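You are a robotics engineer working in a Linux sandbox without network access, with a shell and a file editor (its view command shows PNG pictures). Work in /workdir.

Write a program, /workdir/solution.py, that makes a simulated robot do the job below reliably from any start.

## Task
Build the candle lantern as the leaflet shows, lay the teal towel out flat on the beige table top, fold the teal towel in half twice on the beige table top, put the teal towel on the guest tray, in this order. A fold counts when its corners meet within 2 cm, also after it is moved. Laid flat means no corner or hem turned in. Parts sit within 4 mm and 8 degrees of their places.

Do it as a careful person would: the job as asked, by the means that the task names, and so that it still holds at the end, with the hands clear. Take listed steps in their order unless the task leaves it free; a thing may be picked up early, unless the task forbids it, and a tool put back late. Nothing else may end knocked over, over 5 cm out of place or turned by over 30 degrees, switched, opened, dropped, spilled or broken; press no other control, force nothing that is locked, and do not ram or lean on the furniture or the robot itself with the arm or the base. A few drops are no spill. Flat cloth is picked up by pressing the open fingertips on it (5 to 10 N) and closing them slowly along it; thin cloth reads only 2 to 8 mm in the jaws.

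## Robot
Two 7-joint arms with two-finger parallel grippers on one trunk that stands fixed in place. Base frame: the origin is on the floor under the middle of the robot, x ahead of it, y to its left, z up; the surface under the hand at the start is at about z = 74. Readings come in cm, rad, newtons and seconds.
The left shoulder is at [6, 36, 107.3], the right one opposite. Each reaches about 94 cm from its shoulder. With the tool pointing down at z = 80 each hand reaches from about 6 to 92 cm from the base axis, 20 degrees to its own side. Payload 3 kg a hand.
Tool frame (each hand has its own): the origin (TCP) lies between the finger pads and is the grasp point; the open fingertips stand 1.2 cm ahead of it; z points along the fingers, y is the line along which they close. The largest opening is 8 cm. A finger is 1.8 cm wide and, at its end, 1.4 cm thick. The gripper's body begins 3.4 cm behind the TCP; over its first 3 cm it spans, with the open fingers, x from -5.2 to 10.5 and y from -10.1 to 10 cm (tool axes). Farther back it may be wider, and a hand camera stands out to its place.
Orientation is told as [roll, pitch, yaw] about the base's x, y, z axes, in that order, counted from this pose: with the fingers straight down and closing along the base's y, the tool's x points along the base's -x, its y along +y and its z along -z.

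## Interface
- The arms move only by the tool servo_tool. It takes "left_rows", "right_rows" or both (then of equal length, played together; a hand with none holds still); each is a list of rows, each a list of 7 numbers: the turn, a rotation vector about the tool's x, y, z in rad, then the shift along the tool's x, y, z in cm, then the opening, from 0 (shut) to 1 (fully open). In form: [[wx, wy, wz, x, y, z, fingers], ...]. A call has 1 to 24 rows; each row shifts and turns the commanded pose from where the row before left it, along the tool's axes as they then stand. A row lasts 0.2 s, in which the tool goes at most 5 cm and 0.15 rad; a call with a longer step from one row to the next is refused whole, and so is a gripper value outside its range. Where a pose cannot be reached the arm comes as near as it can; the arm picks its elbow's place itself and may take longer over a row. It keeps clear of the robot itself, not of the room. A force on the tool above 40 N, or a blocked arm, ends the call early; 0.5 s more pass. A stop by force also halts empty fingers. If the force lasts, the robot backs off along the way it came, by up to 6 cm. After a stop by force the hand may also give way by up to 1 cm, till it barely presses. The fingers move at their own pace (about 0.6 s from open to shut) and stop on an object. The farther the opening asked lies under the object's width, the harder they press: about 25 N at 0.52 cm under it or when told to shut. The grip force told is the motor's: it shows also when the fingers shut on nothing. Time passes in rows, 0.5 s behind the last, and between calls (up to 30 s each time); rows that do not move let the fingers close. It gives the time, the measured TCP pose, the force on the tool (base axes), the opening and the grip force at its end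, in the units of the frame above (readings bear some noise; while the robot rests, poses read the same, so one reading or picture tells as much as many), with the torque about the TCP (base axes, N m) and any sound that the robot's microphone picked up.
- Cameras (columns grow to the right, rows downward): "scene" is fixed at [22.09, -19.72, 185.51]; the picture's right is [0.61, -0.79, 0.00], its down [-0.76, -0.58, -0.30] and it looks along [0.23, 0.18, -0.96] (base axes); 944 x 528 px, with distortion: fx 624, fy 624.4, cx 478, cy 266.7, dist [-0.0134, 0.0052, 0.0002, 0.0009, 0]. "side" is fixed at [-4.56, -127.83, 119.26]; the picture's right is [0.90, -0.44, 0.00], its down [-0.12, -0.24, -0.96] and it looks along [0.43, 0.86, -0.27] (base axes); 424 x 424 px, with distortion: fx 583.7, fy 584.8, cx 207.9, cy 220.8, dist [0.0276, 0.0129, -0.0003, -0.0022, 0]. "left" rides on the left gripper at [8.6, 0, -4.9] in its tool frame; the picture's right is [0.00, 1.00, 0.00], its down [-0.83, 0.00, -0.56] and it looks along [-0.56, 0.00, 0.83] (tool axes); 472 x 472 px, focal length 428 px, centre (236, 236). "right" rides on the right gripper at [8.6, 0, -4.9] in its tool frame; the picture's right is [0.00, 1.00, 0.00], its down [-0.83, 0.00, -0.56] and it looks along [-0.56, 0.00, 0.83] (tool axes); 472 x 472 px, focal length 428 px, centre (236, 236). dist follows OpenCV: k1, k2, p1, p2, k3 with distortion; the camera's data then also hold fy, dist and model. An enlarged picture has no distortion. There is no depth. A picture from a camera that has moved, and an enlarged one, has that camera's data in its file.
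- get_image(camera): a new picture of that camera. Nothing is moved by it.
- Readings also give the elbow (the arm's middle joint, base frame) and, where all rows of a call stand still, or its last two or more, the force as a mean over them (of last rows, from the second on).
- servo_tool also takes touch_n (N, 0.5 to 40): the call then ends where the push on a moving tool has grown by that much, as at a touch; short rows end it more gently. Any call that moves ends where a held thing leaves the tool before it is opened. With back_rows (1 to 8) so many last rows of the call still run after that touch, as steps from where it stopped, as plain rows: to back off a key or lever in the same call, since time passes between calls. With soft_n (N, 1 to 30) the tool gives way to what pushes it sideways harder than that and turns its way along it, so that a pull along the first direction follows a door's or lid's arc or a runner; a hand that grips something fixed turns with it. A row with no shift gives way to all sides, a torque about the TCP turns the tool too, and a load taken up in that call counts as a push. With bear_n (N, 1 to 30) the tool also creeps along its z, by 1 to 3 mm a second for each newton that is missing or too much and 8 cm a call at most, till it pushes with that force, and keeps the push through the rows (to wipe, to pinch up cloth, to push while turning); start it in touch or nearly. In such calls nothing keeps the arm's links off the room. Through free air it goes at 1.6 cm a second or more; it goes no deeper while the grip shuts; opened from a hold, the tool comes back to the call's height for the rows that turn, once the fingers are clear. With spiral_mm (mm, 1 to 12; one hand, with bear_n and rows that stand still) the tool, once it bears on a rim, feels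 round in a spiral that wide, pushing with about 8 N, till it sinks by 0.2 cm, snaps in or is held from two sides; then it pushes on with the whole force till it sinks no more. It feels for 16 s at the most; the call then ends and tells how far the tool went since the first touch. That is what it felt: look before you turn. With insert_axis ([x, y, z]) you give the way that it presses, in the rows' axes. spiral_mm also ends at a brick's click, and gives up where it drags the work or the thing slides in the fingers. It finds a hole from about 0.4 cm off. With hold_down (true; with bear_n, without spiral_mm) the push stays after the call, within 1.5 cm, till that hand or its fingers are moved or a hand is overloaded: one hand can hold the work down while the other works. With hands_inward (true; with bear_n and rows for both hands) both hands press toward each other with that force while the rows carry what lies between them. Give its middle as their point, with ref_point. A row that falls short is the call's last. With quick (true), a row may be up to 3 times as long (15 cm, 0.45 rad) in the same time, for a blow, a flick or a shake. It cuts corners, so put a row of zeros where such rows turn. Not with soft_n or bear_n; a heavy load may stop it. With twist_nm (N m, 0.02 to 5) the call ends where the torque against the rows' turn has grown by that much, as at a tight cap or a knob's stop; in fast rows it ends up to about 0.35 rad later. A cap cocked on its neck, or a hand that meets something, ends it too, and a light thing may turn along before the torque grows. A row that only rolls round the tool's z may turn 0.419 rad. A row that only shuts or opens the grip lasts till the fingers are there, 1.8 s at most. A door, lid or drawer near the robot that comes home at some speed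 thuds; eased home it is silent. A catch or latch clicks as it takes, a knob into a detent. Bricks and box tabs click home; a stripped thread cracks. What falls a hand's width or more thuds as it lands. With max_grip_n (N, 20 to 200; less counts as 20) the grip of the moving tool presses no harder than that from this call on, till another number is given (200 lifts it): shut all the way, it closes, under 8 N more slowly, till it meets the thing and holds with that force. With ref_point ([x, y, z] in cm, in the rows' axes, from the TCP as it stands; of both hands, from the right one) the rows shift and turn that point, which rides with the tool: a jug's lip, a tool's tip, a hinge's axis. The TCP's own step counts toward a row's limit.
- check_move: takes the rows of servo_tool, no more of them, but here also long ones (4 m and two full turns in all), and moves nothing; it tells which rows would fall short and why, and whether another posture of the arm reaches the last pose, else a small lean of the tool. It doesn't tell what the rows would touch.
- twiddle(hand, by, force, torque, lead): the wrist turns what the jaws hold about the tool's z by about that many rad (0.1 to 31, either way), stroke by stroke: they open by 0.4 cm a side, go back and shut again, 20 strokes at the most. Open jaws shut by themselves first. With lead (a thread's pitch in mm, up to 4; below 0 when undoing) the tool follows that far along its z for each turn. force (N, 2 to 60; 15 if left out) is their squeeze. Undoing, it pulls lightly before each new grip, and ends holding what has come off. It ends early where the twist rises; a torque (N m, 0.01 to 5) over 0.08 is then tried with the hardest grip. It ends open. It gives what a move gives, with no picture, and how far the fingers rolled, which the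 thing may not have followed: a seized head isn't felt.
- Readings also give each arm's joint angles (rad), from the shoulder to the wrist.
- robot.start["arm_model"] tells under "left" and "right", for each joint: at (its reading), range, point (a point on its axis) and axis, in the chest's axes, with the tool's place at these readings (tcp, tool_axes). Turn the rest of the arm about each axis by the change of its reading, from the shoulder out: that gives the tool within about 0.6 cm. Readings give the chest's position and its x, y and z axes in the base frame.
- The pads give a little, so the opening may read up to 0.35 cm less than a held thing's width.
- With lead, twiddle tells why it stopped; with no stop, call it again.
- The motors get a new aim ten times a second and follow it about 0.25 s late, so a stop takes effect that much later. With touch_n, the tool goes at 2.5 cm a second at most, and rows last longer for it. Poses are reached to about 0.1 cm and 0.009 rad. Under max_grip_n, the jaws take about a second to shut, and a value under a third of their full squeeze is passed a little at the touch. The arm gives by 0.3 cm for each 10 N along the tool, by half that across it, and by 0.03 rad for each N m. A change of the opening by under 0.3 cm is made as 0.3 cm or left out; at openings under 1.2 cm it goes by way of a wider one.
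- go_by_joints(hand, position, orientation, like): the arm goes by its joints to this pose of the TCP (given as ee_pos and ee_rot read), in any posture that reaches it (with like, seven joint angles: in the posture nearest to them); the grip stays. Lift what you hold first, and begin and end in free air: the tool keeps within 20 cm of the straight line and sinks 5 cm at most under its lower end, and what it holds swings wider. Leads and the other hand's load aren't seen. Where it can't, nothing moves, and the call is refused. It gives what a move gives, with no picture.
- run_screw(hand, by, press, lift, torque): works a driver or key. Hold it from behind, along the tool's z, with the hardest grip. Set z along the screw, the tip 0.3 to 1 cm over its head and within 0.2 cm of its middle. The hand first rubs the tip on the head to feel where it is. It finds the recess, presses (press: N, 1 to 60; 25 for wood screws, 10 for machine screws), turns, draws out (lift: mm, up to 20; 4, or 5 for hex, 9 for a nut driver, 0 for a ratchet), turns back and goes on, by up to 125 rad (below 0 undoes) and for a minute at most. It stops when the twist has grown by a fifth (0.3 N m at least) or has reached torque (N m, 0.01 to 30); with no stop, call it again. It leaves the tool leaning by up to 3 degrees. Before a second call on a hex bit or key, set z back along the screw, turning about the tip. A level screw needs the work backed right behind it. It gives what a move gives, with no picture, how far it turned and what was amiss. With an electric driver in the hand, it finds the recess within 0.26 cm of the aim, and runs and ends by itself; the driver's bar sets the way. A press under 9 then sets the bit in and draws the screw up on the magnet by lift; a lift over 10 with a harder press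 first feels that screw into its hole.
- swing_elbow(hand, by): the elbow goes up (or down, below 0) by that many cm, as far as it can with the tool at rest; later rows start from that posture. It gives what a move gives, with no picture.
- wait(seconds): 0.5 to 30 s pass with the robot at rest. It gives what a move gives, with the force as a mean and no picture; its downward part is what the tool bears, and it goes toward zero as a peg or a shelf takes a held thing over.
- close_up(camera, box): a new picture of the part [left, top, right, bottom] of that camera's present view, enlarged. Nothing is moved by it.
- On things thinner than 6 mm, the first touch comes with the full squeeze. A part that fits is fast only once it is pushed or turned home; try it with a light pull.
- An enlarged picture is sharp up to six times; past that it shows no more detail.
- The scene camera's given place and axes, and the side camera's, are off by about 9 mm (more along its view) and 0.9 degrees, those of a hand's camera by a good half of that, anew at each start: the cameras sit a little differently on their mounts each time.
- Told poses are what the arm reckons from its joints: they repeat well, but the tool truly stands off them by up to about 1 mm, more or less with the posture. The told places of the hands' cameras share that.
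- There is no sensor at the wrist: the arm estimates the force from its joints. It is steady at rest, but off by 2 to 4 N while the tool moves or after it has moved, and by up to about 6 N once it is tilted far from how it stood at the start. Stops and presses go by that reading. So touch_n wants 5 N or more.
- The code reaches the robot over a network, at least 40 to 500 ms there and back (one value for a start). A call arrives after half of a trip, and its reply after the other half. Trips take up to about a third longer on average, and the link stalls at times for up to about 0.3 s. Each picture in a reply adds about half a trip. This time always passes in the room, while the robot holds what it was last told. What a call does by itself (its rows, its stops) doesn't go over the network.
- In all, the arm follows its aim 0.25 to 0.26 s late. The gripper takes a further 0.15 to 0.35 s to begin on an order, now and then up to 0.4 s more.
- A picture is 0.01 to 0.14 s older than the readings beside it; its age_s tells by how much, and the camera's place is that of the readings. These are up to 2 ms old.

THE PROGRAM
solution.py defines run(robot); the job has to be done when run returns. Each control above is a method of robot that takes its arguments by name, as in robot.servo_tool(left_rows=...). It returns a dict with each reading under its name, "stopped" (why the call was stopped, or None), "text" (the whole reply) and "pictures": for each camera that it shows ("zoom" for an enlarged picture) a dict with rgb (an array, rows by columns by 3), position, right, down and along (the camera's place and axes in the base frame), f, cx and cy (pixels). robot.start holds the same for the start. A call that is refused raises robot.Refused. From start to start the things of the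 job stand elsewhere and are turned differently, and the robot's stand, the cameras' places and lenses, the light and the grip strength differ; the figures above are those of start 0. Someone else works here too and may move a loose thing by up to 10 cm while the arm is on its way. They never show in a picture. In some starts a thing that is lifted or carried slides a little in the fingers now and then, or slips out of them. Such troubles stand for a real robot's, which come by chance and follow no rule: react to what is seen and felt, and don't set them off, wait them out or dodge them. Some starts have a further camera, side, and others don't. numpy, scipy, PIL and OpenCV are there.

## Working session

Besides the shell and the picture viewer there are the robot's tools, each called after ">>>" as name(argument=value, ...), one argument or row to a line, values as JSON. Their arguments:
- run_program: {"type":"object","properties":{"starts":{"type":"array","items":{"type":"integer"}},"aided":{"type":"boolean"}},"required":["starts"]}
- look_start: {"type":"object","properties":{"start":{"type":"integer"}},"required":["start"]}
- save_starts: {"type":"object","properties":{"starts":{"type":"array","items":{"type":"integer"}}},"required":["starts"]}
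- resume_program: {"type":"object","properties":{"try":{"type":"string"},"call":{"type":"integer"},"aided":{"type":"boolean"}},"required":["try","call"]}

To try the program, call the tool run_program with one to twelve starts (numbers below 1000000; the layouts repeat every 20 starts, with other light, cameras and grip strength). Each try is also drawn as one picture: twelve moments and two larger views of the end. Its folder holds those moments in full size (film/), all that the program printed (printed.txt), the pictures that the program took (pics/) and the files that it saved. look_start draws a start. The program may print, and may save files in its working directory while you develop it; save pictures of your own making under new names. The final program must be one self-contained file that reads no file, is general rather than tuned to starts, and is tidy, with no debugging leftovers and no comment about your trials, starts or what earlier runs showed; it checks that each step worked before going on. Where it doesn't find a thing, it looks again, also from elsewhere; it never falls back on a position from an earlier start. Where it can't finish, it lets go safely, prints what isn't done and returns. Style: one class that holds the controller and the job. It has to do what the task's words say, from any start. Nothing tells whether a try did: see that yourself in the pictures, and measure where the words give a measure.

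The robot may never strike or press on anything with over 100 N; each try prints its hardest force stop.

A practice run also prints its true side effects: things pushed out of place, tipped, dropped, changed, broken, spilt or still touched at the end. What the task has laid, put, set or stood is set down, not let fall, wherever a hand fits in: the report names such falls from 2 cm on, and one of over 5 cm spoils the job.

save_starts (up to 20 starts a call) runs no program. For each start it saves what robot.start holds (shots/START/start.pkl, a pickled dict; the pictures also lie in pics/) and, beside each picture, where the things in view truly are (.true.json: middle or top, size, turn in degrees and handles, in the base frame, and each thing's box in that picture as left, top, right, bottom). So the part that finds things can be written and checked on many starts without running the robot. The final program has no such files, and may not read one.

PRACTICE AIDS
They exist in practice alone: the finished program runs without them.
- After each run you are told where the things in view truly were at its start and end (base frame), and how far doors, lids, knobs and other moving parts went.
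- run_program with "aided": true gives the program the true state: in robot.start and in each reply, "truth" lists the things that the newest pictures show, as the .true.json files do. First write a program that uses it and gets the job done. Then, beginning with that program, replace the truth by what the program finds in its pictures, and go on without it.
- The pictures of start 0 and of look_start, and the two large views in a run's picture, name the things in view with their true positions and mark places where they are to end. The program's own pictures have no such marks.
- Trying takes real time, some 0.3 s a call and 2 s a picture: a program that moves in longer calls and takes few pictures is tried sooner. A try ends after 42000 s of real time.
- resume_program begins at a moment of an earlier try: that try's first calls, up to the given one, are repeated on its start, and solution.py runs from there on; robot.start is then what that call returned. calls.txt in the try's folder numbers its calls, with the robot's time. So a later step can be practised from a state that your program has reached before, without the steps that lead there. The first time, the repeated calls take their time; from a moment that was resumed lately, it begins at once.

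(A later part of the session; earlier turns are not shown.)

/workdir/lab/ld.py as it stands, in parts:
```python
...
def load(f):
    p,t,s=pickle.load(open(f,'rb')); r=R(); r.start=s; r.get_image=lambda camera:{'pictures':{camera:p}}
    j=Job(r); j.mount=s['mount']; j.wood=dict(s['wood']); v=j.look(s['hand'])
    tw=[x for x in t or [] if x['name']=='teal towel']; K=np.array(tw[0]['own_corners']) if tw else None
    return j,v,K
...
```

```bash
cd /workdir; cat tools/f2.py; python3 tools/fd.py 041; python3 tools/f2.py 041
```

```text
import sys,re,glob,json,numpy as np
np.set_printoptions(precision=1,suppress=True,floatmode='fixed',linewidth=200)
def vs(s): return [np.array(v.split(),float) for v in re.findall(r'\[([-\d. ]+)\]',s)]
for run in sys.argv[1:]:
 for d in sorted(glob.glob(f'runs/{run}_start*')):
    L=open(d+'/log.txt').read().split('\n')
    for i,l in enumerate(L):
        if not l.startswith('DATA'): continue
        r=json.loads(l[5:]); K=np.array(r['K'])
        if r['tag']=='flat':
            o=np.argsort(K[:,1]); b=sorted(o[:2],key=lambda i:K[i,0]); t=sorted(o[2:],key=lambda i:K[i,0]); O=[b[0],t[0],t[1],b[1]]; P=r
        if r['tag']=='half': i0=i; H=K[O]
        if r['tag']=='packet':
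            blk=L[i0:i]; pin=[x for x in blk if ' pinch ' in x]; rel=[x for x in blk if ' release ' in x]; to=[x for x in blk if ' turn_out ' in x]
            if not to: continue
            print(d[-2:],'v',r.get('v'),{k:P[k] for k in('margin','end','apex','gape') if k in P}, 'half L1..4',*[h[:2] for h in H])
            for nm,x in(('pinch',pin[0]),('rel',rel[0]),('out',to[0])):
                a,b=x.split('|'); C=np.array(vs(a)[-4:])[O]; T=vs(b)[::2]; g=re.findall(r' g(\S+)',b)
                if nm!='out': h=T[0]*[1,1,0]
                print(f'   {nm:6s} L{T[0]} R{T[1]} g{g} L3-h{C[2]-h} L4-h{C[3]-h}  dL1{(C[0]-H[0])[:2]} dL2{(C[1]-H[1])[:2]}', f'before: L3{(H[2]-h)[:2]} L4{(H[3]-h)[:2]}' if nm=='pinch' else f'L1-h{(C[0]-h)[:2]}')
041_60 v47 ps-0.08 ne0.54 fa0.29 ma4.6 en4.23 ap10.59 ga3.2
     half n[-1.3  0.7] f[-1.6  2.4] z[0.3 0.9 0.9 0.3] | L2[-1.2  0.8] L3[-2.2  1.9] L4[-1.1 -1.0] z[0.3 0.6 0.6 2.5] S2.2 D3.1 tray D3.0
041_60 v61 ps-0.2 ne0.47 fa0.68 ma4.6 en4.94 ap10.3 ga3.2
     half n[-1.3 -0.1] f[-1.5  0.7] z[0.3 1.3 0.9 0.6] | L2[-1.1 -0.1] L3[-0.8  0.4] L4[ 0.7 -1.3] z[0.3 0.9 1.4 2.3] S2.6 D2.2 tray D2.2
041_61 v74 ps-0.09 ne0.46 fa0.56 ma4.6 en5.06 ap10.97 ga5.5
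     half n[-1.2  0.4] f[-1.6  2.8] z[0.3 1.7 0.3 0.5] | L2[-1.3  0.3] L3[-2.4  1.5] L4[-1.3 -2.2] z[0.3 0.8 1.3 2.7] S2.5 D3.9 tray D3.5
041_62 v63 ps-0.14 ne0.63 fa0.33 ma5.0 en5.56 ap10.52 ga3.2
     half n[-1.5  0.2] f[-1.7  1.3] z[0.5 0.9 0.8 0.5] | L2[-1.4  0.2] L3[0.9 1.5] L4[3.0 0.2] z[0.4 0.7 1.3 2.4] S3.5 D4.4
041_62 v83 ps-0.12 ne0.64 fa0.26 ma4.2 en5.21 ap11.3 ga3.2
     half n[-0.9  0.1] f[-0.6  1.6] z[0.3 1.3 0.9 0.3] | L2[-0.9  0.3] L3[-1.2  0.7] L4[ 0.9 -1.3] z[0.3 1.0 1.5 3.3] S3.0 D2.9 tray D2.5
041_65 v47 ps-0.09 ne0.55 fa0.65 ma4.2 en4.8 ap10.28 ga5.5
     half n[-1.3  1.0] f[0.7 5.5] z[0.3 1.2 0.6 0.3] | L2[-1.3  1.0] L3[24.9  4.8] L4[29.2  2.2] z[0.3 1.1 3.6 0.3] S5.6 D30.6
041_65 v66 ps-0.19 ne0.54 fa0.63 ma4.6 en5.24 ap10.3 ga5.5
     half n[-2.2 -1.6] f[-2.6  2.3] z[0.3 0.3 0.3 0.3] | L2[-2.3 -1.7] L3[1.2 2.0] L4[ 0.8 -0.9] z[0.3 0.6 1.9 2.9] S1.9 D5.1 tray D5.3
041_67 v47 ps-0.17 ne0.55 fa0.59 ma5.0 en5.16 ap10.68 ga3.2
     half n[-0.7  0.8] f[-0.7  2.5] z[0.3 0.6 0.3 0.3] | L2[-0.7  0.8] L3[-0.5  0.3] L4[ 18.2 -14.5] z[0.3 0.7 2.8 0.3] S19.4 D24.3
041_67 v65 ps-0.14 ne0.51 fa0.22 ma4.2 en5.4 ap11.16 ga3.2
     half n[-0.6  0.5] f[-0.9  1.4] z[0.5 1.2 0.6 0.3] | L2[-0.6  0.6] L3[-0.4  0.6] L4[ 19.0 -13.2] z[0.5 1.2 1.7 0.3] S20.0 D24.0
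041_68 v52 ps-0.17 ne0.45 fa0.37 ma4.6 en4.56 ap10.4 ga3.2
     half n[-1.1  0.5] f[-1.4  1.9] z[0.3 0.6 0.3 0.4] | L2[-1.2  0.5] L3[-1.1  2.4] L4[0.0 0.0] z[0.3 0.7 1.6 2.8] S2.3 D2.7 tray D2.3
041_68 v65 ps-0.19 ne0.51 fa0.36 ma4.6 en5.26 ap11.39 ga5.5
     half n[-2.3 -0.2] f[-2.0  2.0] z[0.3 1.4 0.9 0.3] | L2[-2.3 -0.1] L3[-0.2  1.8] L4[ 0.0 -0.2] z[0.3 1.2 0.9 2.6] S2.6 D2.8 tray D2.4
041_70 v58 ps-0.16 ne0.46 fa0.31 ma4.6 en4.99 ap11.1 ga5.5
     half n[-2.0 -0.2] f[-2.3  2.3] z[0.4 1.3 0.4 0.5] | L2[-2.2 -0.2] L3[0.1 1.2] L4[ 1.2 -0.9] z[0.3 1.1 1.2 2.3] S3.3 D3.4 tray D3.6
041_73 v72 ps-0.14 ne0.49 fa0.26 ma5.0 en4.96 ap10.44 ga5.5
     half n[-1.6  1.2] f[-2.0  2.0] z[0.3 1.1 1.8 0.3] | L2[-1.6  1.3] L3[0.5 2.4] L4[ 1.8 -0.4] z[0.3 0.9 0.8 2.3] S2.9 D3.8 tray D3.7
041_74 v53 ps-0.09 ne0.46 fa0.61 ma4.6 en5.47 ap10.2 ga3.2
     half n[-2.4 -3.0] f[-3.4  4.0] z[0.3 0.3 0.4 0.3] | L2[-2.6 -2.9] L3[24.4  2.3] L4[26.4 -1.4] z[0.3 0.3 3.4 4.2] S4.6 D29.0
041_75 v73 ps-0.18 ne0.53 fa0.66 ma5.0 en5.04 ap10.36 ga3.2
     half n[-2.4 -0.1] f[-2.8  3.1] z[0.3 1.5 0.3 0.8] | L2[-2.5 -0.1] L3[25.1  2.6] L4[25.0 -1.1] z[0.3 1.5 3.2 3.9] S2.5 D27.7
041_78 v45 ps-0.12 ne0.57 fa0.62 ma4.2 en5.68 ap11.22 ga3.2
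     half n[-1.4 -0.0] f[-1.8  2.1] z[0.3 1.3 0.9 0.3] | L2[-1.5 -0.1] L3[-0.4  2.3] L4[-0.1 -0.5] z[0.3 0.9 1.3 2.9] S1.8 D2.8 tray D2.9
041_78 v66 ps-0.18 ne0.61 fa0.55 ma5.0 en5.21 ap10.63 ga5.5
     half n[-1.4  0.3] f[-1.5  2.4] z[0.4 1.8 0.8 0.8] | L2[-1.5  0.5] L3[0.5 2.0] L4[ 2.0 -0.4] z[0.3 1.4 1.1 2.3] S3.0 D3.6 tray D3.5
60 v 49 {'margin': 4.6, 'end': 4.23, 'apex': 10.59, 'gape': 3.2} half L1..4 [38.8  6.4] [37.6  7.2] [67.0  6.6] [68.4  4.1]
   pinch  L[64.3  3.9 77.3] R[ 63.2 -13.3  77.5] g['0.63', '0.76'] L3-h[0.8 2.7 4.5] L4-h[-0.1  0.3  1.8]  dL1[0.6 0.1] dL2[0.6 0.1] before: L3[2.7 2.7] L4[4.1 0.2]
   rel    L[44.1  5.3 78.3] R[ 43.0 -12.2  78.1] g['3.25', '3.17'] L3-h[0.0 2.3 5.8] L4-h[1.1 0.0 2.4]  dL1[ 0.8 -0.1] dL2[ 0.9 -0.1] L1-h[-4.5  1.0]
   out    L[38.9  5.6 86.3] R[ 37.7 -11.8  86.2] g['3.25', '3.18'] L3-h[-6.5  3.1  0.6] L4-h[-5.7  0.1  2.5]  dL1[ 0.8 -0.1] dL2[0.9 0.0] L1-h[-4.5  1.0]
60 v 63 {'margin': 4.6, 'end': 4.94, 'apex': 10.3, 'gape': 3.2} half L1..4 [38.8  7.5] [37.5  7.5] [67.0  6.9] [68.5  6.1]
   pinch  L[64.4  4.2 77.3] R[ 63.4 -12.8  77.4] g['0.48', '0.51'] L3-h[0.2 1.5 3.7] L4-h[0.0 1.4 2.3]  dL1[0.6 0.3] dL2[0.8 0.3] before: L3[2.6 2.7] L4[4.1 1.9]
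   rel    L[45.0  5.4 78.2] R[ 44.0 -11.7  78.3] g['3.15', '3.19'] L3-h[-1.6  1.7  6.1] L4-h[-0.2  0.0  5.6]  dL1[0.9 0.1] dL2[1.1 0.1] L1-h[-5.3  2.2]
   out    L[39.7  5.7 86.2] R[ 38.7 -11.4  86.3] g['3.15', '3.19'] L3-h[-6.2  2.6  1.4] L4-h[-4.8  0.9  2.3]  dL1[0.8 0.1] dL2[1.0 0.1] L1-h[-5.4  2.2]
61 v 76 {'margin': 4.6, 'end': 5.06, 'apex': 10.97, 'gape': 5.5} half L1..4 [32.7  7.2] [31.6  7.7] [60.9  6.7] [62.2  3.7]
   pinch  L[57.8  4.0 77.5] R[ 56.6 -13.2  77.4] g['0.67', '0.75'] L3-h[0.6 2.1 5.1] L4-h[-0.1 -0.2  2.0]  dL1[0.4 0.0] dL2[0.4 0.0] before: L3[3.1 2.7] L4[ 4.4 -0.3]
   rel    L[39.5  5.4 78.1] R[ 38.3 -12.1  78.3] g['5.47', '5.55'] L3-h[0.4 2.0 5.8] L4-h[ 1.3 -1.6  3.6]  dL1[ 0.4 -0.1] dL2[ 0.4 -0.1] L1-h[-6.4  1.7]
   out    L[33.1  5.8 86.2] R[ 31.8 -11.7  86.2] g['5.47', '5.55'] L3-h[-8.6  3.5  1.3] L4-h[-7.9 -0.3  2.7]  dL1[ 0.4 -0.1] dL2[ 0.2 -0.1] L1-h[-6.4  1.7]
62 v 65 {'margin': 5.0, 'end': 5.56, 'apex': 10.52, 'gape': 3.2} half L1..4 [28.9 10.1] [27.4 10.4] [57.0  9.9] [58.6  8.5]
   pinch  L[54.1  6.3 77.4] R[52.9 -9.8 77.5] g['0.5', '0.95'] L3-h[-0.3  2.5  5.3] L4-h[0.0 1.8 2.3]  dL1[0.6 0.3] dL2[0.6 0.3] before: L3[2.9 3.6] L4[4.5 2.2]
   rel    L[36.3  8.4 78.2] R[34.7 -8.8 78.2] g['3.17', '3.17'] L3-h[-0.1  2.5  5.4] L4-h[-0.1  1.3  3.1]  dL1[1.2 0.5] dL2[1.3 0.5] L1-h[-6.2  2.2]
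   out    L[31.0  8.9 86.2] R[29.4 -8.4 86.2] g['3.17', '3.17'] L3-h[-5.2  3.6  1.3] L4-h[-3.2  2.2  2.4]  dL1[1.2 0.5] dL2[1.3 0.5] L1-h[-6.2  2.2]
62 v 85 {'margin': 4.2, 'end': 5.21, 'apex': 11.3, 'gape': 3.2} half L1..4 [28.8 10.3] [27.9 10.5] [57.6  9.7] [58.1  8.1]
   pinch  L[54.5  6.9 77.5] R[53.6 -9.3 77.5] g['1.35', '0.68'] L3-h[1.8 1.8 4.8] L4-h[0.1 1.3 1.9]  dL1[0.3 0.1] dL2[0.3 0.2] before: L3[3.1 2.8] L4[3.6 1.2]
   rel    L[34.2  8.4 78.2] R[33.8 -9.0 78.1] g['3.25', '3.17'] L3-h[0.9 2.2 5.4] L4-h[1.3 0.6 2.7]  dL1[0.8 0.2] dL2[0.9 0.3] L1-h[-4.6  2.1]
   out    L[28.9  8.8 86.2] R[28.5 -8.6 86.1] g['3.25', '3.17'] L3-h[-5.7  2.8  1.5] L4-h[-3.8  0.6  3.3]  dL1[0.8 0.1] dL2[0.8 0.3] L1-h[-4.6  2.0]
65 v 68 {'margin': 4.6, 'end': 5.24, 'apex': 10.3, 'gape': 5.5} half L1..4 [41.4 10.5] [39.0  9.1] [68.5 10.0] [70.8  7.4]
   pinch  L[67.0  6.7 77.5] R[ 65.6 -10.3  77.4] g['0.7', '0.49'] L3-h[0.9 3.0 3.3] L4-h[-0.1  0.8  2.0]  dL1[0.4 0.0] dL2[0.3 0.1] before: L3[1.5 3.3] L4[3.8 0.7]
   rel    L[49.0  8.5 78.2] R[47.5 -8.7 78.3] g['5.49', '5.46'] L3-h[-1.6  3.1  5.1] L4-h[ 0.5 -0.6  5.2]  dL1[0.5 0.1] dL2[0.4 0.1] L1-h[-7.1  2.1]
   out    L[42.5  9.0 86.1] R[41.0 -8.2 86.3] g['5.49', '5.46'] L3-h[-5.7  4.0  1.9] L4-h[-6.4  1.1  2.9]  dL1[0.5 0.1] dL2[0.4 0.1] L1-h[-7.1  2.1]
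67 v 49 {'margin': 5.0, 'end': 5.16, 'apex': 10.68, 'gape': 3.2} half L1..4 [40.3  9.8] [39.7 10.7] [69.3  9.5] [69.7  6.9]
   pinch  L[65.2  7.3 77.2] R[64.5 -9.9 77.3] g['1.44', '0.56'] L3-h[0.2 1.8 2.1] L4-h[ 0.3 -1.4  1.4]  dL1[0.6 0.3] dL2[0.6 0.3] before: L3[4.1 2.2] L4[ 4.5 -0.4]
   rel    L[46.3  8.2 78.1] R[45.9 -9.3 78.2] g['3.2', '3.22'] L3-h[1.3 1.4 3.8] L4-h[ 12.3 -14.0   0.3]  dL1[1.4 0.4] dL2[1.4 0.4] L1-h[-4.6  2.0]
   out    L[41.0  8.5 86.1] R[40.7 -9.1 86.2] g['3.2', '3.24'] L3-h[-5.1  2.4  2.8] L4-h[ 12.1 -14.2   0.3]  dL1[1.4 0.4] dL2[1.4 0.4] L1-h[-4.6  2.0]
67 v 67 {'margin': 4.2, 'end': 5.4, 'apex': 11.16, 'gape': 3.2} half L1..4 [39.9  9.6] [39.3 10.1] [69.0  9.7] [69.8  8.3]
   pinch  L[66.0  7.1 77.3] R[65.4 -9.9 77.3] g['1.33', '0.65'] L3-h[0.5 2.2 2.5] L4-h[0.3 0.5 1.5]  dL1[0.7 0.4] dL2[0.6 0.4] before: L3[3.0 2.6] L4[3.8 1.2]
   rel    L[45.9  8.0 78.2] R[45.6 -9.4 78.3] g['3.04', '3.17'] L3-h[-1.0  2.2  5.9] L4-h[ 13.2 -12.0   0.3]  dL1[0.8 0.4] dL2[0.7 0.4] L1-h[-5.2  2.0]
   out    L[40.5  8.1 86.2] R[40.2 -9.3 86.2] g['3.04', '3.17'] L3-h[-5.6  2.6  1.7] L4-h[ 13.2 -12.0   0.3]  dL1[0.8 0.4] dL2[0.8 0.5] L1-h[-5.2  2.0]
68 v 54 {'margin': 4.6, 'end': 4.56, 'apex': 10.4, 'gape': 3.2} half L1..4 [28.9 15.0] [27.8 15.6] [57.1 14.6] [58.3 12.6]
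   pinch  L[54.4 11.9 77.4] R[53.2 -5.2 77.5] g['0.71', '0.83'] L3-h[1.0 2.8 4.4] L4-h[-0.1  0.7  1.9]  dL1[ 0.4 -0.4] dL2[ 0.3 -0.4] before: L3[2.7 2.7] L4[3.9 0.7]
   rel    L[34.4 13.6 78.2] R[33.1 -3.8 78.2] g['2.85', '3.22'] L3-h[0.8 2.6 5.6] L4-h[1.2 0.5 2.7]  dL1[ 0.6 -0.4] dL2[ 0.5 -0.4] L1-h[-4.9  1.0]
   out    L[29.2 14.0 86.3] R[27.8 -3.4 86.2] g['3.15', '3.22'] L3-h[-5.9  3.5  1.6] L4-h[-5.0  1.0  2.8]  dL1[ 0.5 -0.4] dL2[ 0.4 -0.4] L1-h[-5.0  1.0]
68 v 67 {'margin': 4.6, 'end': 5.26, 'apex': 11.39, 'gape': 5.5} half L1..4 [29.4 14.9] [27.1 14.9] [56.9 14.7] [58.7 12.6]
   pinch  L[54.9 11.4 77.4] R[53.8 -5.5 77.3] g['0.67', '0.64'] L3-h[-0.2  2.9  4.6] L4-h[0.0 1.3 2.0]  dL1[0.7 0.0] dL2[0.8 0.0] before: L3[2.0 3.3] L4[3.8 1.2]
   rel    L[36.8 12.9 78.3] R[35.7 -4.2 78.2] g['5.47', '5.54'] L3-h[-2.9  2.8  5.4] L4-h[0.7 0.8 3.3]  dL1[1.2 0.0] dL2[1.3 0.1] L1-h[-6.2  2.0]
   out    L[30.4 13.4 86.3] R[29.2 -3.7 86.2] g['5.47', '5.54'] L3-h[-6.3  3.8  0.9] L4-h[-6.2  1.8  2.6]  dL1[1.2 0.0] dL2[1.2 0.1] L1-h[-6.2  2.0]
70 v 60 {'margin': 4.6, 'end': 4.99, 'apex': 11.1, 'gape': 5.5} half L1..4 [39.7  7.4] [37.7  7.4] [67.2  6.9] [69.3  4.4]
   pinch  L[65.3  3.7 77.2] R[ 64.3 -12.9  77.3] g['0.55', '0.5'] L3-h[0.5 2.9 3.2] L4-h[-0.2  0.6  2.0]  dL1[ 0.4 -0.2] dL2[ 0.3 -0.1] before: L3[1.9 3.2] L4[4.0 0.7]
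   rel    L[47.3  5.4 78.2] R[ 46.1 -12.2  78.2] g['5.45', '5.5'] L3-h[-1.3  2.3  5.0] L4-h[ 0.1 -0.6  4.8]  dL1[ 0.4 -0.2] dL2[ 0.3 -0.2] L1-h[-7.2  1.8]
   out    L[40.8  5.7 86.2] R[ 39.7 -11.8  86.3] g['5.45', '5.5'] L3-h[-7.0  3.0  1.2] L4-h[-6.1  0.8  2.3]  dL1[ 0.4 -0.2] dL2[ 0.2 -0.2] L1-h[-7.2  1.8]
73 v 74 {'margin': 5.0, 'end': 4.96, 'apex': 10.44, 'gape': 5.5} half L1..4 [45.4 14.5] [43.9 15.8] [73.3 14.3] [75.1 12.1]
   pinch  L[70.7 11.8 77.2] R[69.2 -5.3 77.2] g['0.46', '0.7'] L3-h[0.2 1.7 5.1] L4-h[ 0.1 -0.1  3.3]  dL1[0.7 0.0] dL2[0.7 0.1] before: L3[2.6 2.5] L4[4.4 0.3]
   rel    L[53.3 13.4 78.2] R[51.7 -3.9 78.2] g['5.56', '5.54'] L3-h[-2.5  2.0  6.1] L4-h[-1.7 -0.8  5.9]  dL1[0.8 0.0] dL2[0.9 0.1] L1-h[-7.1  1.1]
   out    L[46.8 14.0 86.2] R[45.2 -3.3 86.2] g['5.56', '5.54'] L3-h[-6.4  3.5  0.8] L4-h[-5.3  0.6  2.3]  dL1[0.8 0.0] dL2[0.8 0.1] L1-h[-7.1  1.1]
78 v 47 {'margin': 4.2, 'end': 5.68, 'apex': 11.22, 'gape': 3.2} half L1..4 [41.3  7.9] [39.9  8.0] [69.3  7.1] [70.9  4.8]
   pinch  L[67.0  4.3 77.4] R[ 65.0 -12.8  77.4] g['0.65', '1.1'] L3-h[1.0 2.6 3.6] L4-h[-0.2  0.4  1.8]  dL1[0.6 0.2] dL2[0.5 0.2] before: L3[2.3 2.8] L4[3.9 0.5]
   rel    L[47.5  6.5 78.2] R[ 45.4 -10.7  78.2] g['3.23', '3.23'] L3-h[-1.0  2.7  5.1] L4-h[ 1.3 -0.1  2.8]  dL1[ 1.3 -0.1] dL2[ 1.3 -0.1] L1-h[-4.9  1.3]
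   out    L[42.2  7.1 86.2] R[ 40.1 -10.1  86.1] g['3.23', '3.23'] L3-h[-5.1  3.6  1.3] L4-h[-5.1  0.8  2.9]  dL1[ 1.3 -0.1] dL2[ 1.2 -0.1] L1-h[-4.9  1.3]
78 v 68 {'margin': 5.0, 'end': 5.21, 'apex': 10.63, 'gape': 5.5} half L1..4 [41.6  7.7] [40.2  8.1] [69.7  7.3] [71.0  4.8]
   pinch  L[66.6  4.5 77.3] R[ 64.9 -12.8  77.5] g['0.61', '0.91'] L3-h[0.3 2.3 4.0] L4-h[ 0.2 -0.4  3.5]  dL1[0.4 0.0] dL2[0.4 0.1] before: L3[3.1 2.8] L4[4.4 0.3]
   rel    L[49.3  6.2 78.2] R[ 47.5 -11.3  78.1] g['5.55', '5.47'] L3-h[-2.2  2.4  5.3] L4-h[-1.7  0.1  4.9]  dL1[0.5 0.0] dL2[0.6 0.1] L1-h[-7.2  1.5]
   out    L[42.9  6.8 86.2] R[ 41.1 -10.7  86.1] g['5.55', '5.47'] L3-h[-6.5  3.4  1.1] L4-h[-5.2  0.9  2.3]  dL1[0.5 0.0] dL2[0.5 0.2] L1-h[-7.2  1.5]
```

```bash
cd /workdir; ls runs/041_start62 | head -20; python3 - <<'E'
import pickle,glob
f=sorted(glob.glob('runs/041_start6*/**/p*look_at_towel*.pkl',recursive=True))
p=pickle.load(open(f[-1],'rb'))
for t in p[1]:
    if 'towel' in t['name']: print(t)
E
grep -n "!!" runs/041_start{62,67,74}/log.txt runs/041_start{62,67,74}/*/log.txt 2>/dev/null | cut -c1-220
```

```text
arm.txt
calls.txt
film
film.png
log.txt
p001_find_tray_r.pkl
p002_survey_l.pkl
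p003_part_views_l.pkl
p004_part_views_l.pkl
p005_part_views_l.pkl
p006_part_views_l.pkl
p007_survey_r.pkl
p008_survey_r.pkl
p009_survey_r.pkl
p010_survey_r.pkl
p011_survey_r.pkl
p012_survey_r.pkl
p013_find_tray_r.pkl
p014_survey_l.pkl
p015_survey_l.pkl
{'name': 'teal towel', 'centre': [41.0, -33.4, 75.8], 'corners': [[28.8, -28.7, 74.9], [31.1, -41.9, 76.2], [51.5, -39.9, 76.5], [50.0, -24.0, 75.8]], 'top_z': 78.1, 'own_corners': [[50.0, -24.0, 75.8], [51.6, -25.8, 75.8], [50.4, -25.8, 76.9], [50.6, -26.3, 74.9]], 'lies_open': 0.27}
runs/041_start62/log.txt:20:   !! #55 stopped in row 5 (left hand): the force on the tool passed its limit at 58 N (the readings are from after the 
runs/041_start62/log.txt:92:   !! #219 stopped in row 10 (right hand): the held thing left the tool; the commanded pose is now the measured one
runs/041_start62/log.txt:171:   !! #410 stopped in row 4 (right hand): the force on the tool passed its limit at 56 N (the readings are from after the
runs/041_start62/log.txt:172:   !! #411 stopped in row 10 (right hand): the force on the tool passed its limit at 40 N (the readings are from after th
runs/041_start67/log.txt:65:   !! #176 stopped in row 9 (right hand): the force on the tool passed its limit at 72 N (the readings are from after the
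runs/041_start67/log.txt:75:   !! #193 stopped in row 15 (right hand): the held thing left the tool; the commanded pose is now the measured one
runs/041_start67/log.txt:151:   !! #357 stopped in row 8 (right hand): the force on the tool passed its limit at 41 N (the readings are from after the
runs/041_start67/log.txt:152:   !! #358 stopped in row 3 (left hand): the force on the tool passed its limit at 55 N (the readings are from after the 
runs/041_start67/log.txt:153:   !! #359 stopped in row 4 (left hand): the force on the tool passed its limit at 57 N (the readings are from after the 
runs/041_start74/log.txt:28:   !! #79 stopped in row 2 (right hand): it sank and bears again, or is held from two sides; the commanded pose is now t
runs/041_start74/log.txt:55:   !! #144 stopped in row 2 (right hand): it sank and bears again, or is held from two sides; the commanded pose is now t
runs/041_start74/log.txt:63:   !! #158 stopped in row 3 (right hand): the held thing left the tool; the commanded pose is now the measured one
runs/041_start74/log.txt:78:   !! #190 stopped in row 14 (right hand): the force on the tool passed its limit at 43 N (the readings are from after th
runs/041_start74/log.txt:90:   !! #209 stopped in row 7 (left hand): the force on the tool passed its limit at 53 N (the readings are from after the 
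runs/041_start74/log.txt:91:   !! #210 stopped in row 3 (left hand): the force on the tool passed its limit at 59 N (the readings are from after the 
runs/041_start74/log.txt:92:   !! #211 stopped in row 4 (left hand): the force on the tool passed its limit at 81 N (the readings are from after the 
runs/041_start74/log.txt:134:   !! #309 stopped in row 3 (left hand): the held thing left the tool; the commanded pose is now the measured one
runs/041_start74/log.txt:139:   !! #326 stopped in row 14 (right hand): the held thing left the tool; the commanded pose is now the measured one
runs/041_start74/log.txt:140:   !! #327 stopped in row 2 (right hand): the held thing left the tool; the commanded pose is now the measured one
runs/041_start74/log.txt:177:   !! #404 stopped in row 13 (left hand): the force on the tool passed its limit at 46 N (the readings are from after the
```

```bash
cd /workdir; sed -n 15,30p runs/041_start62/log.txt | cut -c1-260; awk '$1>=50 && $1<=58' runs/041_start62/arm.txt | cut -c1-330; echo; sed -n 166,175p runs/041_start62/log.txt | cut -c1-260; awk '$1>=407 && $1<=413' runs/041_start62/arm.txt | cut -c1-330
```

```text
64s #43 let_go  -> None 
66s #45 find_tray  -> v20 (middle=[45.20 -38.50] length=34.60 width=22.00 axis=[1.00 -0.00])T[45.4, -38.5, 75.1] tilt 0 yaw -90.0
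73s #52  find_parts  -> {cup:[47.10 34.90 74.00]} T[47.7, 34.9, 75.1]
73s #52 search cup -> None 
75s #54  sight_ring left -> ([47.66 34.96 76.20] v24) 
   !! #55 stopped in row 5 (left hand): the force on the tool passed its limit at 58 N (the readings are from after the 
77s #55 pick left cup -> RAISED stopped in row 5 (left hand): the force on the tool passed i T[47.7, 34.9, 75.1] tilt 0 yaw -168.0 | L[47.7 34.9 80.4] g8.0 f[-1 -0 4]
Setback: stopped in row 5 (left hand): the force on the tool passed its limit at 58 N (the readings are from after the stop); the commanded pose is now the measured one
79s #56 let_go  -> None 
81s #58 find_tray  -> v25 (middle=[44.90 -38.30] length=34.40 width=22.00 axis=[1.00 -0.00])T[45.4, -38.5, 75.1] tilt 0 yaw -90.0
86s #61  sight_ring left -> ([47.67 34.96 76.20] v26) 
88s #64 pick left cup -> RAISED the fingers met something on the way down to the cup T[47.7, 34.9, 75.1] tilt 0 yaw -168.0 | L[48.0 35.0 80.1] g7.97 f[-1 -0 6]
Setback: the fingers met something on the way down to the cup
91s #65 let_go  -> None 
93s #67 find_tray  -> v28 (middle=[45.20 -38.50] length=34.60 width=22.00 axis=[1.00 0.00])T[45.4, -38.5, 75.1] tilt 0 yaw -90.0
97s #70  sight_ring left -> ([47.62 34.92 76.20] v29) 
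51 72.6 ['search'] [47.51, 36.03, 115.87] [9.4, 36.5, 139.81] [-0.3, 2.8, -2.4] 8.0 [57.97, -37.99, 117.99] [9.99, -37.0, 139.69] [-4.0, -1.6, -0.9] 8.0 [0.117, -0.152, -0.11, 1.97, -0.01, 1.775, 0.016]
53 74.8 ['sight_ring'] [49.2, 33.44, 89.2] [14.01, 35.51, 139.0] [0.2, 1.0, -0.7] 8.0 [57.98, -37.98, 117.99] [9.99, -37.0, 139.69] [-3.1, -0.6, -0.7] 8.0 [0.175, -0.007, -0.115, 2.621, -0.003, 0.525, -0.546]
55 76.6 ['pick'] [47.69, 34.92, 80.37] [21.2, 34.59, 136.2] [-0.9, -0.1, 4.2] 8.0 [57.99, -37.99, 117.98] [9.99, -37.0, 139.69] [-1.5, -0.4, 0.2] 8.0 [0.141, 0.232, -0.098, 2.658, 0.077, 0.248, -0.635]
56 79.2 ['let_go'] [58.1, 42.11, 117.93] [10.51, 37.01, 139.61] [0.2, -0.4, -1.3] 8.0 [57.99, -37.97, 117.98] [9.99, -37.0, 139.69] [-1.6, -0.4, -0.5] 8.0 [0.037, -0.117, -0.147, 1.922, -0.014, 1.342, -0.106]
57 81.2 ['find_tray'] [58.14, 42.08, 117.89] [10.51, 37.01, 139.61] [1.7, 0.2, -1.7] 8.0 [35.21, -38.45, 121.77] [-6.01, -38.91, 137.5] [-2.4, -1.2, -1.1] 8.0 [0.037, -0.117, -0.145, 1.922, -0.017, 1.342, -0.105]

852s #402 spread_by_diagonal  -> None 
861s #406 look_at_towel  -> towel(area 673 51.7x21.3 at [37.9 3.2] ax [0.02 1.00] tips [28 -22]63 [48 -10]104 [45 19]107 [35 29]109 [28 25]123 [41 -15]149) v82 T [35.3 29.2 0.3] [44.7 18.7 1.0] [27.8 -21.5 3.3] [48.0 -10.0 0.9] open 0.53
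861s #406 lies_flat  -> False 
861s #406 long_edge  -> (cost=-22.41 turn=0.39 outward=[0.92 -0.38]) 
VARIANT 0 2.4 far
   !! #410 stopped in row 4 (right hand): the force on the tool passed its limit at 56 N (the readings are from after the
   !! #411 stopped in row 10 (right hand): the force on the tool passed its limit at 40 N (the readings are from after th
877s #413  pinch 5.0 -> () [38.3 29.0 0.4] [43.9 15.6 0.7] [28.7 -20.8 5.0] [48.0 -10.0 0.9] open 0.52 | L[41.9 17.3 77.8] g0.7 f[1 1 -1] R[28.5 -19.1 77.3] g0.5 f[-2 -0 -2]
883s #416  stretch  -> 43.11  | L[52.9 23.6 108.1] g0.35 f[3 -2 -1] R[53.0 -19.6 108.0] g0.28 f[-3 2 -2]
890s #419  spread 41.9 26.4 4.8 -> None [55.2 26.2 0.3] [33.3 23.3 1.0] [30.7 -17.5 5.2] [54.4 -18.6 0.9] open 0.89 | L[30.4 23.1 76.7] g0.4 f[5 0 7] R[30.3 -18.9 76.4] g0.28 f[-3 2 -1]
407 865.0 ['spread_by_edge'] [41.94, 17.35, 88.75] [11.31, 32.7, 139.4] [2.3, -0.2, -0.5] 5.0 [28.3, -19.29, 88.99] [-4.8, -30.5, 137.58] [-2.2, 0.5, -2.0] 4.97 [0.25, -0.066, 0.236, 2.712, 0.024, 0.494, -1.501]
408 867.5 ['pinch'] [41.94, 17.39, 78.53] [21.62, 30.1, 135.41] [1.1, 0.3, -0.1] 5.0 [28.44, -19.05, 78.42] [-6.01, -13.5, 127.69] [-2.6, 0.0, -0.3] 4.97 [0.291, 0.281, 0.138, 2.677, -0.22, 0.19, -1.323]
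409 869.4 ['pinch'] [41.95, 17.28, 75.89] [23.9, 28.91, 133.67] [0.9, 2.9, 6.0] 5.0 [28.34, -19.1, 75.65] [-4.7, -11.28, 125.82] [-2.0, -1.0, 0.0] 4.97 [0.342, 0.374, 0.082, 2.649, -0.265, 0.127, -1.281]
410 870.7 ['pinch'] [41.9, 17.23, 75.94] [23.9, 29.11, 133.79] [0.7, 1.8, 3.0] 4.6 [28.34, -19.18, 75.35] [-4.61, -11.1, 125.59] [-2.0, -1.1, -0.4] 4.6 [0.328, 0.372, 0.094, 2.649, -0.262, 0.127, -1.29]
411 874.8 ['pinch'] [41.93, 17.22, 75.94] [23.89, 29.2, 133.67] [1.5, 1.2, 5.4] 0.72 [28.46, -19.18, 75.34] [-4.5, -11.1, 125.6] [-3.3, 0.4, -0.9] 0.53 [0.318, 0.374, 0.101, 2.651, -0.262, 0.122, -1.29]
412 875.8 ['pinch'] [41.93, 17.23, 75.97] [23.88, 29.21, 133.78] [2.9, 0.1, 4.6] 0.72 [28.51, -19.14, 75.34] [-4.4, -11.02, 125.59] [-3.5, -0.4, -0.9] 0.53 [0.319, 0.372, 0.101, 2.651, -0.262, 0.12, -1.288]
413 877.0 ['pinch'] [41.9, 17.29, 77.8] [22.29, 30.09, 135.01] [1.2, 1.0, -1.3] 0.7 [28.49, -19.06, 77.33] [-5.18, -12.59, 127.2] [-1.7, -0.2, -2.3] 0.5 [0.278, 0.307, 0.147, 2.672, -0.236, 0.169, -1.309]
```

```bash
cd /workdir; sed -n 60,68p runs/041_start67/log.txt | cut -c1-260; awk '$1>=173 && $1<=178' runs/041_start67/arm.txt | cut -c1-330; echo; sed -n 147,156p runs/041_start67/log.txt | cut -c1-260; awk '$1>=354 && $1<=361' runs/041_start67/arm.txt | cut -c1-330; echo; sed -n 74,95p runs/041_start74/log.txt | cut -c1-200; awk '($1>=188 && $1<=191) || ($1>=206 && $1<=213)' runs/041_start74/arm.txt | cut -c1-330
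```

```text
315s #168 spread_by_diagonal  -> None 
324s #172 look_at_towel  -> towel(area 699 54.9x22.8 at [48.9 1.8] ax [-0.02 1.00] tips [39 -26]63 [41 29]89 [60 11]109 [57 -5]110 [47 24]123 [37 21]152) v46 T [41.4 28.8 1.3] [60.4 10.5 0.4] [38.6 -25.9 1.5] [57.4 -5.1 0.7] open 0.55
324s #172 lies_flat  -> False 
324s #172 long_edge  -> (cost=-25.60 turn=0.53 outward=[0.87 -0.50]) 
VARIANT 0 6 far
   !! #176 stopped in row 9 (right hand): the force on the tool passed its limit at 72 N (the readings are from after the
346s #178  pinch 5.0 -> () [41.4 28.8 1.3] [58.5 10.3 0.3] [37.8 -25.3 3.1] [57.4 -5.1 0.7] open 0.55 | L[56.8 10.4 76.9] g0.61 f[-2 -1 -3] R[39.5 -22.7 77.0] g0.61 f[-2 0 -2]
351s #180  stretch  -> 41.19  | L[57.5 22.4 108.0] g0.61 f[-2 -3 -1] R[57.5 -18.8 107.9] g0.59 f[-1 2 -0]
360s #183  spread 40.0 26.4 4.8 -> None [64.4 23.7 0.3] [41.4 22.2 0.8] [39.2 -21.4 2.2] [62.2 -20.9 0.7] open 0.85 | L[39.4 21.8 76.5] g0.61 f[-1 1 -0] R[39.4 -18.3 76.2] g0.59 f[-1 -1 1]
173 328.9 ['spread_by_edge'] [56.83, 10.12, 89.1] [23.19, 30.19, 134.49] [-0.2, -0.8, -0.6] 4.97 [39.43, -22.51, 88.97] [6.41, -31.22, 139.59] [-0.4, -1.1, 0.3] 5.0 [0.201, 0.337, 0.271, 2.138, -0.138, 0.688, -1.531]
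174 330.6 ['pinch'] [56.94, 10.23, 78.54] [28.5, 28.11, 129.7] [-1.5, -1.0, -0.9] 4.97 [39.4, -22.74, 78.5] [21.31, -34.91, 136.1] [-1.9, 0.6, 2.0] 5.0 [0.276, 0.564, 0.178, 2.117, -0.215, 0.475, -1.48]
175 332.7 ['pinch'] [56.82, 10.2, 75.66] [29.9, 27.71, 128.01] [-0.7, 1.5, 2.4] 4.97 [39.54, -22.58, 75.64] [24.49, -34.12, 134.12] [-1.6, 0.0, 0.9] 5.0 [0.283, 0.634, 0.166, 2.1, -0.225, 0.424, -1.473]
176 336.5 ['pinch'] [56.89, 10.13, 75.65] [29.9, 27.49, 127.9] [-1.7, 0.8, 3.0] 2.7 [39.34, -22.74, 75.29] [24.89, -33.79, 133.91] [-1.2, -0.9, 0.1] 2.81 [0.291, 0.635, 0.161, 2.093, -0.234, 0.433, -1.464]
177 344.6 ['pinch'] [56.93, 10.19, 75.56] [29.9, 27.49, 127.9] [-1.2, -0.5, 9.4] 0.74 [39.43, -22.67, 75.25] [24.89, -33.7, 133.8] [-3.6, -1.8, 9.2] 0.61 [0.29, 0.637, 0.159, 2.096, -0.237, 0.421, -1.464]
178 345.9 ['pinch'] [56.84, 10.36, 76.94] [29.22, 27.92, 128.8] [-2.2, -1.0, -2.9] 0.61 [39.53, -22.69, 77.02] [23.09, -34.7, 135.1] [-1.8, 0.3, -1.8] 0.61 [0.278, 0.599, 0.171, 2.112, -0.23, 0.445, -1.47]

811s #353 look_at_towel  -> towel(area 1256 44.6x29.6 at [50.0 2.5] ax [0.01 1.00] tips [35 -20]103 [63 25]103 [37 24]108 [64 -20]108 [48 24]155) v64 T [36.8 24.4 0.6] [63.2 24.8 0.3] [64.1 -19.9 0.3] [34.9 -19.8 0.5] open 0.97
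811s #353 lies_flat  -> False 
811s #353 long_edge  -> (cost=-22.14 turn=0.04 outward=[-1.00 0.04]) 
VARIANT 1 6 near
   !! #357 stopped in row 8 (right hand): the force on the tool passed its limit at 41 N (the readings are from after the
   !! #358 stopped in row 3 (left hand): the force on the tool passed its limit at 55 N (the readings are from after the 
   !! #359 stopped in row 4 (left hand): the force on the tool passed its limit at 57 N (the readings are from after the 
827s #361  pinch 4.4 3.3 -> () [39.5 23.4 3.5] [63.2 24.8 0.3] [63.9 -19.9 0.3] [37.5 -19.2 4.4] open 0.93 | L[39.4 21.6 77.6] g0.4 f[-1 -0 -2] R[37.7 -17.5 77.6] g0.31 f[-2 -1 -0]
834s #363  stretch  -> 41.06  | L[57.5 22.3 108.0] g0.38 f[0 -6 -1] R[57.5 -18.8 108.0] g0.31 f[-2 2 0]
842s #366  spread 39.9 27.6 3.6 -> None [38.1 23.6 2.3] [64.1 25.0 0.3] [64.8 -19.9 0.3] [38.1 -19.8 3.4] open 0.94 | L[38.1 21.8 76.4] g0.38 f[-2 -1 -1] R[38.1 -18.0 76.5] g0.31 f[-1 -1 1]
354 815.2 ['spread_by_edge'] [38.73, 21.35, 89.14] [7.3, 34.5, 139.89] [-0.1, -1.8, 0.5] 5.0 [37.42, -17.27, 89.05] [12.5, -42.09, 138.69] [-2.2, 0.4, 1.7] 4.95 [0.302, -0.201, 0.133, 2.854, 0.063, 0.492, -1.237]
355 817.3 ['pinch'] [37.98, 21.77, 78.35] [19.92, 30.6, 136.3] [-0.6, -0.6, 0.0] 4.39 [36.54, -17.28, 78.4] [14.4, -21.71, 135.39] [-1.0, -0.4, -0.1] 4.36 [0.426, 0.22, -0.098, 2.861, -0.428, -0.007, -0.852]
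356 819.7 ['pinch'] [38.01, 21.76, 75.47] [22.79, 28.2, 134.18] [-1.4, -0.8, 0.2] 4.39 [36.48, -17.32, 75.48] [14.61, -17.21, 132.61] [-1.6, 0.0, 3.4] 4.36 [0.52, 0.351, -0.185, 2.826, -0.431, -0.105, -0.831]
357 821.9 ['pinch'] [38.49, 21.71, 75.46] [22.8, 27.9, 134.08] [-2.0, -0.6, 2.2] 2.57 [36.95, -17.47, 75.48] [14.78, -16.99, 132.4] [-1.7, -1.9, 4.1] 2.39 [0.539, 0.358, -0.206, 2.817, -0.431, -0.113, -0.833]
358 823.2 ['pinch'] [38.99, 21.76, 75.55] [22.48, 25.9, 133.6] [-1.9, -1.5, 0.9] 1.39 [37.33, -17.3, 75.57] [15.29, -16.8, 132.0] [-1.6, -0.4, 1.6] 1.69 [0.693, 0.387, -0.332, 2.831, -0.386, -0.204, -0.838]
359 824.7 ['pinch'] [39.43, 21.57, 75.59] [21.8, 22.5, 132.5] [-1.4, -1.7, 2.7] 0.4 [37.71, -17.51, 75.6] [14.0, -14.79, 130.79] [-0.9, -0.3, 2.5] 0.45 [0.883, 0.452, -0.461, 2.855, -0.272, -0.356, -0.862]
360 825.8 ['pinch'] [39.43, 21.58, 75.62] [21.81, 22.6, 132.5] [-2.6, -1.8, 1.1] 0.4 [37.72, -17.52, 75.65] [14.0, -14.79, 130.79] [0.2, -0.2, 3.2] 0.38 [0.881, 0.45, -0.461, 2.855, -0.274, -0.353, -0.862]
361 827.1 ['pinch'] [39.4, 21.56, 77.59] [19.99, 24.21, 134.3] [-0.6, -0.1, -1.5] 0.4 [37.71, -17.47, 77.62] [13.2, -16.49, 132.51] [-1.7, -1.4, -0.1] 0.31 [0.922, 0.36, -0.504, 2.885, -0.264, -0.29, -0.89]

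358s #186 look_at_towel  -> towel(area 753 54.6x26.3 at [58.7 0.2] ax [-0.15 0.99] tips [70 10]106 [67 -7]113 [51 -27]120 [43 18]138 [46 25]152) v51 T [46.2 25.7 0.3] [70.8 9.7 0.4] [50.4 -27.9 2.9] [
358s #186 lies_flat  -> False 
358s #186 long_edge  -> (cost=-28.71 turn=0.47 outward=[0.89 -0.45]) 
VARIANT 0 6 far
   !! #190 stopped in row 14 (right hand): the force on the tool passed its limit at 43 N (the readings are from after th
372s #192  pinch 5.0 -> () [48.9 26.1 0.3] [69.0 9.3 0.9] [50.2 -27.4 4.8] [67.1 -7.4 0.8] open 0.59 | L[67.4 9.2 77.6] g0.52 f[1 1 1] R[50.5 -24.0 77.2] g0.44 f[1 2 1]
378s #195  stretch  -> 40.63  | L[68.1 20.3 107.9] g0.48 f[1 -3 -0] R[68.0 -20.3 108.0] g0.44 f[-0 4 0]
   SHORT right ['spread'] [84.3 -19.7 101.6] [83.3 -19.9 101.9] [0.077, 1.161, 0.539, 0.412, -0.489, 1.621, -1.285]
386s #198  spread 39.4 26.4 4.8 -> None [74.3 20.9 0.5] [51.8 20.2 1.0] [51.0 -22.9 4.0] [70.1 -23.6 0.8] open 0.8 | L[49.9 19.7 76.6] g0.52 f[1 0 1] R[49.9 -19.8 76.4] g0.44 f[1 1 1]
388s #199   release  -> None [74.3 20.9 0.5] [53.6 20.4 1.3] [52.8 -22.2 3.4] [70.1 -23.6 0.7] open 0.8 | L[52.6 19.8 76.7] g5.96 f[-1 1 0] R[52.8 -19.8 76.6] g6.0 f[-1 2 1]
390s #200  turn_out  -> None [74.3 20.9 0.5] [45.0 21.0 0.3] [41.7 -21.5 0.2] [70.2 -23.5 0.8] open 0.97 | L[45.9 19.8 84.7] g5.96 f[1 1 0] R[46.1 -19.9 84.6] g6.0 f[0 0 -0]
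390s #200 spread_by_edge  -> None 
400s #205 look_at_towel  -> towel(area 1269 44.9x30.4 at [58.4 -0.1] ax [0.08 1.00] tips [42 -21]108 [74 21]108 [45 21]113 [70 -23]115) v52 T [74.3 20.9 0.5] [45.0 21.0 0.3] [41.7 -21.5 0.2] [70.2 -23
400s #205 lies_flat  -> False 
400s #205 long_edge  -> (cost=-24.19 turn=0.08 outward=[-1.00 0.08]) 
VARIANT 1 2.4 near
   !! #209 stopped in row 7 (left hand): the force on the tool passed its limit at 53 N (the readings are from after the 
   !! #210 stopped in row 3 (left hand): the force on the tool passed its limit at 59 N (the readings are from after the 
   !! #211 stopped in row 4 (left hand): the force on the tool passed its limit at 81 N (the readings are from after the 
415s #213  pinch 4.4 3.3 -> () [74.0 20.9 0.5] [48.3 20.2 2.3] [44.3 -21.6 3.8] [70.1 -23.4 0.8] open 0.95 | L[48.1 19.4 77.5] g0.64 f[1 -0 -1] R[44.4 -19.1 77.4] g0.32 f[0 -0 2]
421s #216  stretch  -> 40.47  | L[68.0 20.2 108.0] g0.4 f[1 -4 -0] R[68.0 -20.2 108.1] g0.32 f[1 6 1]
   SHORT left ['spread'] [84.3 19.6 102.8] [83.1 19.9 103.1] [0.225, 1.103, -0.072, 0.435, 0.063, 1.609, -1.374]
188 363.9 ['pinch'] [67.36, 9.24, 78.47] [34.3, 31.79, 123.0] [-0.1, 0.3, -0.2] 4.96 [50.76, -24.02, 78.5] [26.0, -38.3, 132.99] [-0.8, 1.2, 1.9] 4.96 [0.03, 0.834, 0.426, 1.686, -0.487, 0.728, -1.337]
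189 365.9 ['pinch'] [67.32, 9.27, 75.68] [35.2, 31.5, 121.3] [-0.4, 0.2, 2.9] 4.96 [50.66, -24.12, 75.59] [28.11, -38.09, 131.21] [-0.1, -0.5, 2.9] 4.96 [0.04, 0.892, 0.41, 1.662, -0.501, 0.698, -1.342]
190 370.1 ['pinch'] [67.38, 9.17, 75.68] [35.2, 31.4, 121.3] [0.0, 0.3, 3.9] 0.56 [50.54, -24.06, 75.23] [28.41, -37.89, 130.99] [0.1, 1.4, 0.9] 0.44 [0.045, 0.892, 0.405, 1.662, -0.504, 0.693, -1.332]
191 371.1 ['pinch'] [67.39, 9.17, 75.68] [35.2, 31.4, 121.3] [-0.1, 0.4, 4.2] 0.56 [50.54, -24.04, 75.24] [28.41, -37.89, 130.99] [0.0, 1.2, 0.9] 0.44 [0.047, 0.892, 0.405, 1.66, -0.504, 0.693, -1.332]
206 404.0 ['spread_by_edge'] [47.58, 19.08, 89.0] [14.91, 32.59, 138.51] [1.0, 0.4, 0.9] 4.96 [44.23, -18.93, 88.96] [11.1, -30.0, 138.99] [0.8, 1.3, 1.5] 5.0 [0.265, 0.04, 0.12, 2.567, -0.014, 0.538, -1.253]
207 405.7 ['pinch'] [46.67, 19.43, 78.34] [23.11, 29.91, 134.4] [0.9, 0.3, 1.5] 4.36 [43.19, -18.91, 78.38] [24.7, -37.59, 134.02] [-0.9, 1.7, 1.8] 4.4 [0.328, 0.335, 0.03, 2.608, -0.178, 0.134, -1.117]
208 408.1 ['pinch'] [46.75, 19.35, 75.55] [25.41, 28.81, 132.6] [0.7, 1.2, 2.0] 4.36 [43.31, -19.04, 75.53] [27.4, -37.3, 132.01] [-0.9, 0.5, 2.6] 4.4 [0.356, 0.431, -0.002, 2.578, -0.199, 0.068, -1.096]
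209 410.2 ['pinch'] [47.13, 19.54, 75.5] [25.39, 28.6, 132.51] [1.1, 2.0, 3.0] 2.88 [43.58, -18.95, 75.47] [27.51, -36.99, 131.91] [-0.4, -0.2, 4.1] 2.72 [0.375, 0.435, -0.024, 2.571, -0.211, 0.063, -1.091]
210 411.3 ['pinch'] [47.51, 19.34, 75.54] [25.52, 28.0, 132.3] [1.1, 0.7, 1.9] 2.12 [44.07, -19.04, 75.44] [27.49, -36.61, 131.91] [-0.5, -1.1, 5.1] 1.84 [0.412, 0.443, -0.059, 2.574, -0.223, 0.017, -1.075]
211 412.7 ['pinch'] [48.0, 19.3, 75.67] [25.1, 26.21, 131.9] [0.1, 0.5, 1.5] 0.64 [44.4, -19.07, 75.58] [27.38, -35.18, 132.01] [0.2, -0.1, 4.8] 0.4 [0.543, 0.466, -0.182, 2.595, -0.227, -0.106, -1.035]
212 413.7 ['pinch'] [48.03, 19.32, 75.58] [25.21, 26.11, 131.8] [-0.2, 0.3, 1.7] 0.64 [44.44, -19.05, 75.54] [27.4, -35.28, 132.01] [-0.3, 0.4, 6.7] 0.32 [0.545, 0.468, -0.183, 2.597, -0.227, -0.11, -1.035]
213 415.0 ['pinch'] [48.12, 19.37, 77.52] [23.81, 27.19, 133.2] [0.7, -0.2, -0.6] 0.64 [44.44, -19.1, 77.36] [25.7, -35.29, 133.29] [0.4, -0.4, 1.7] 0.32 [0.536, 0.4, -0.18, 2.616, -0.234, -0.063, -1.038]
```

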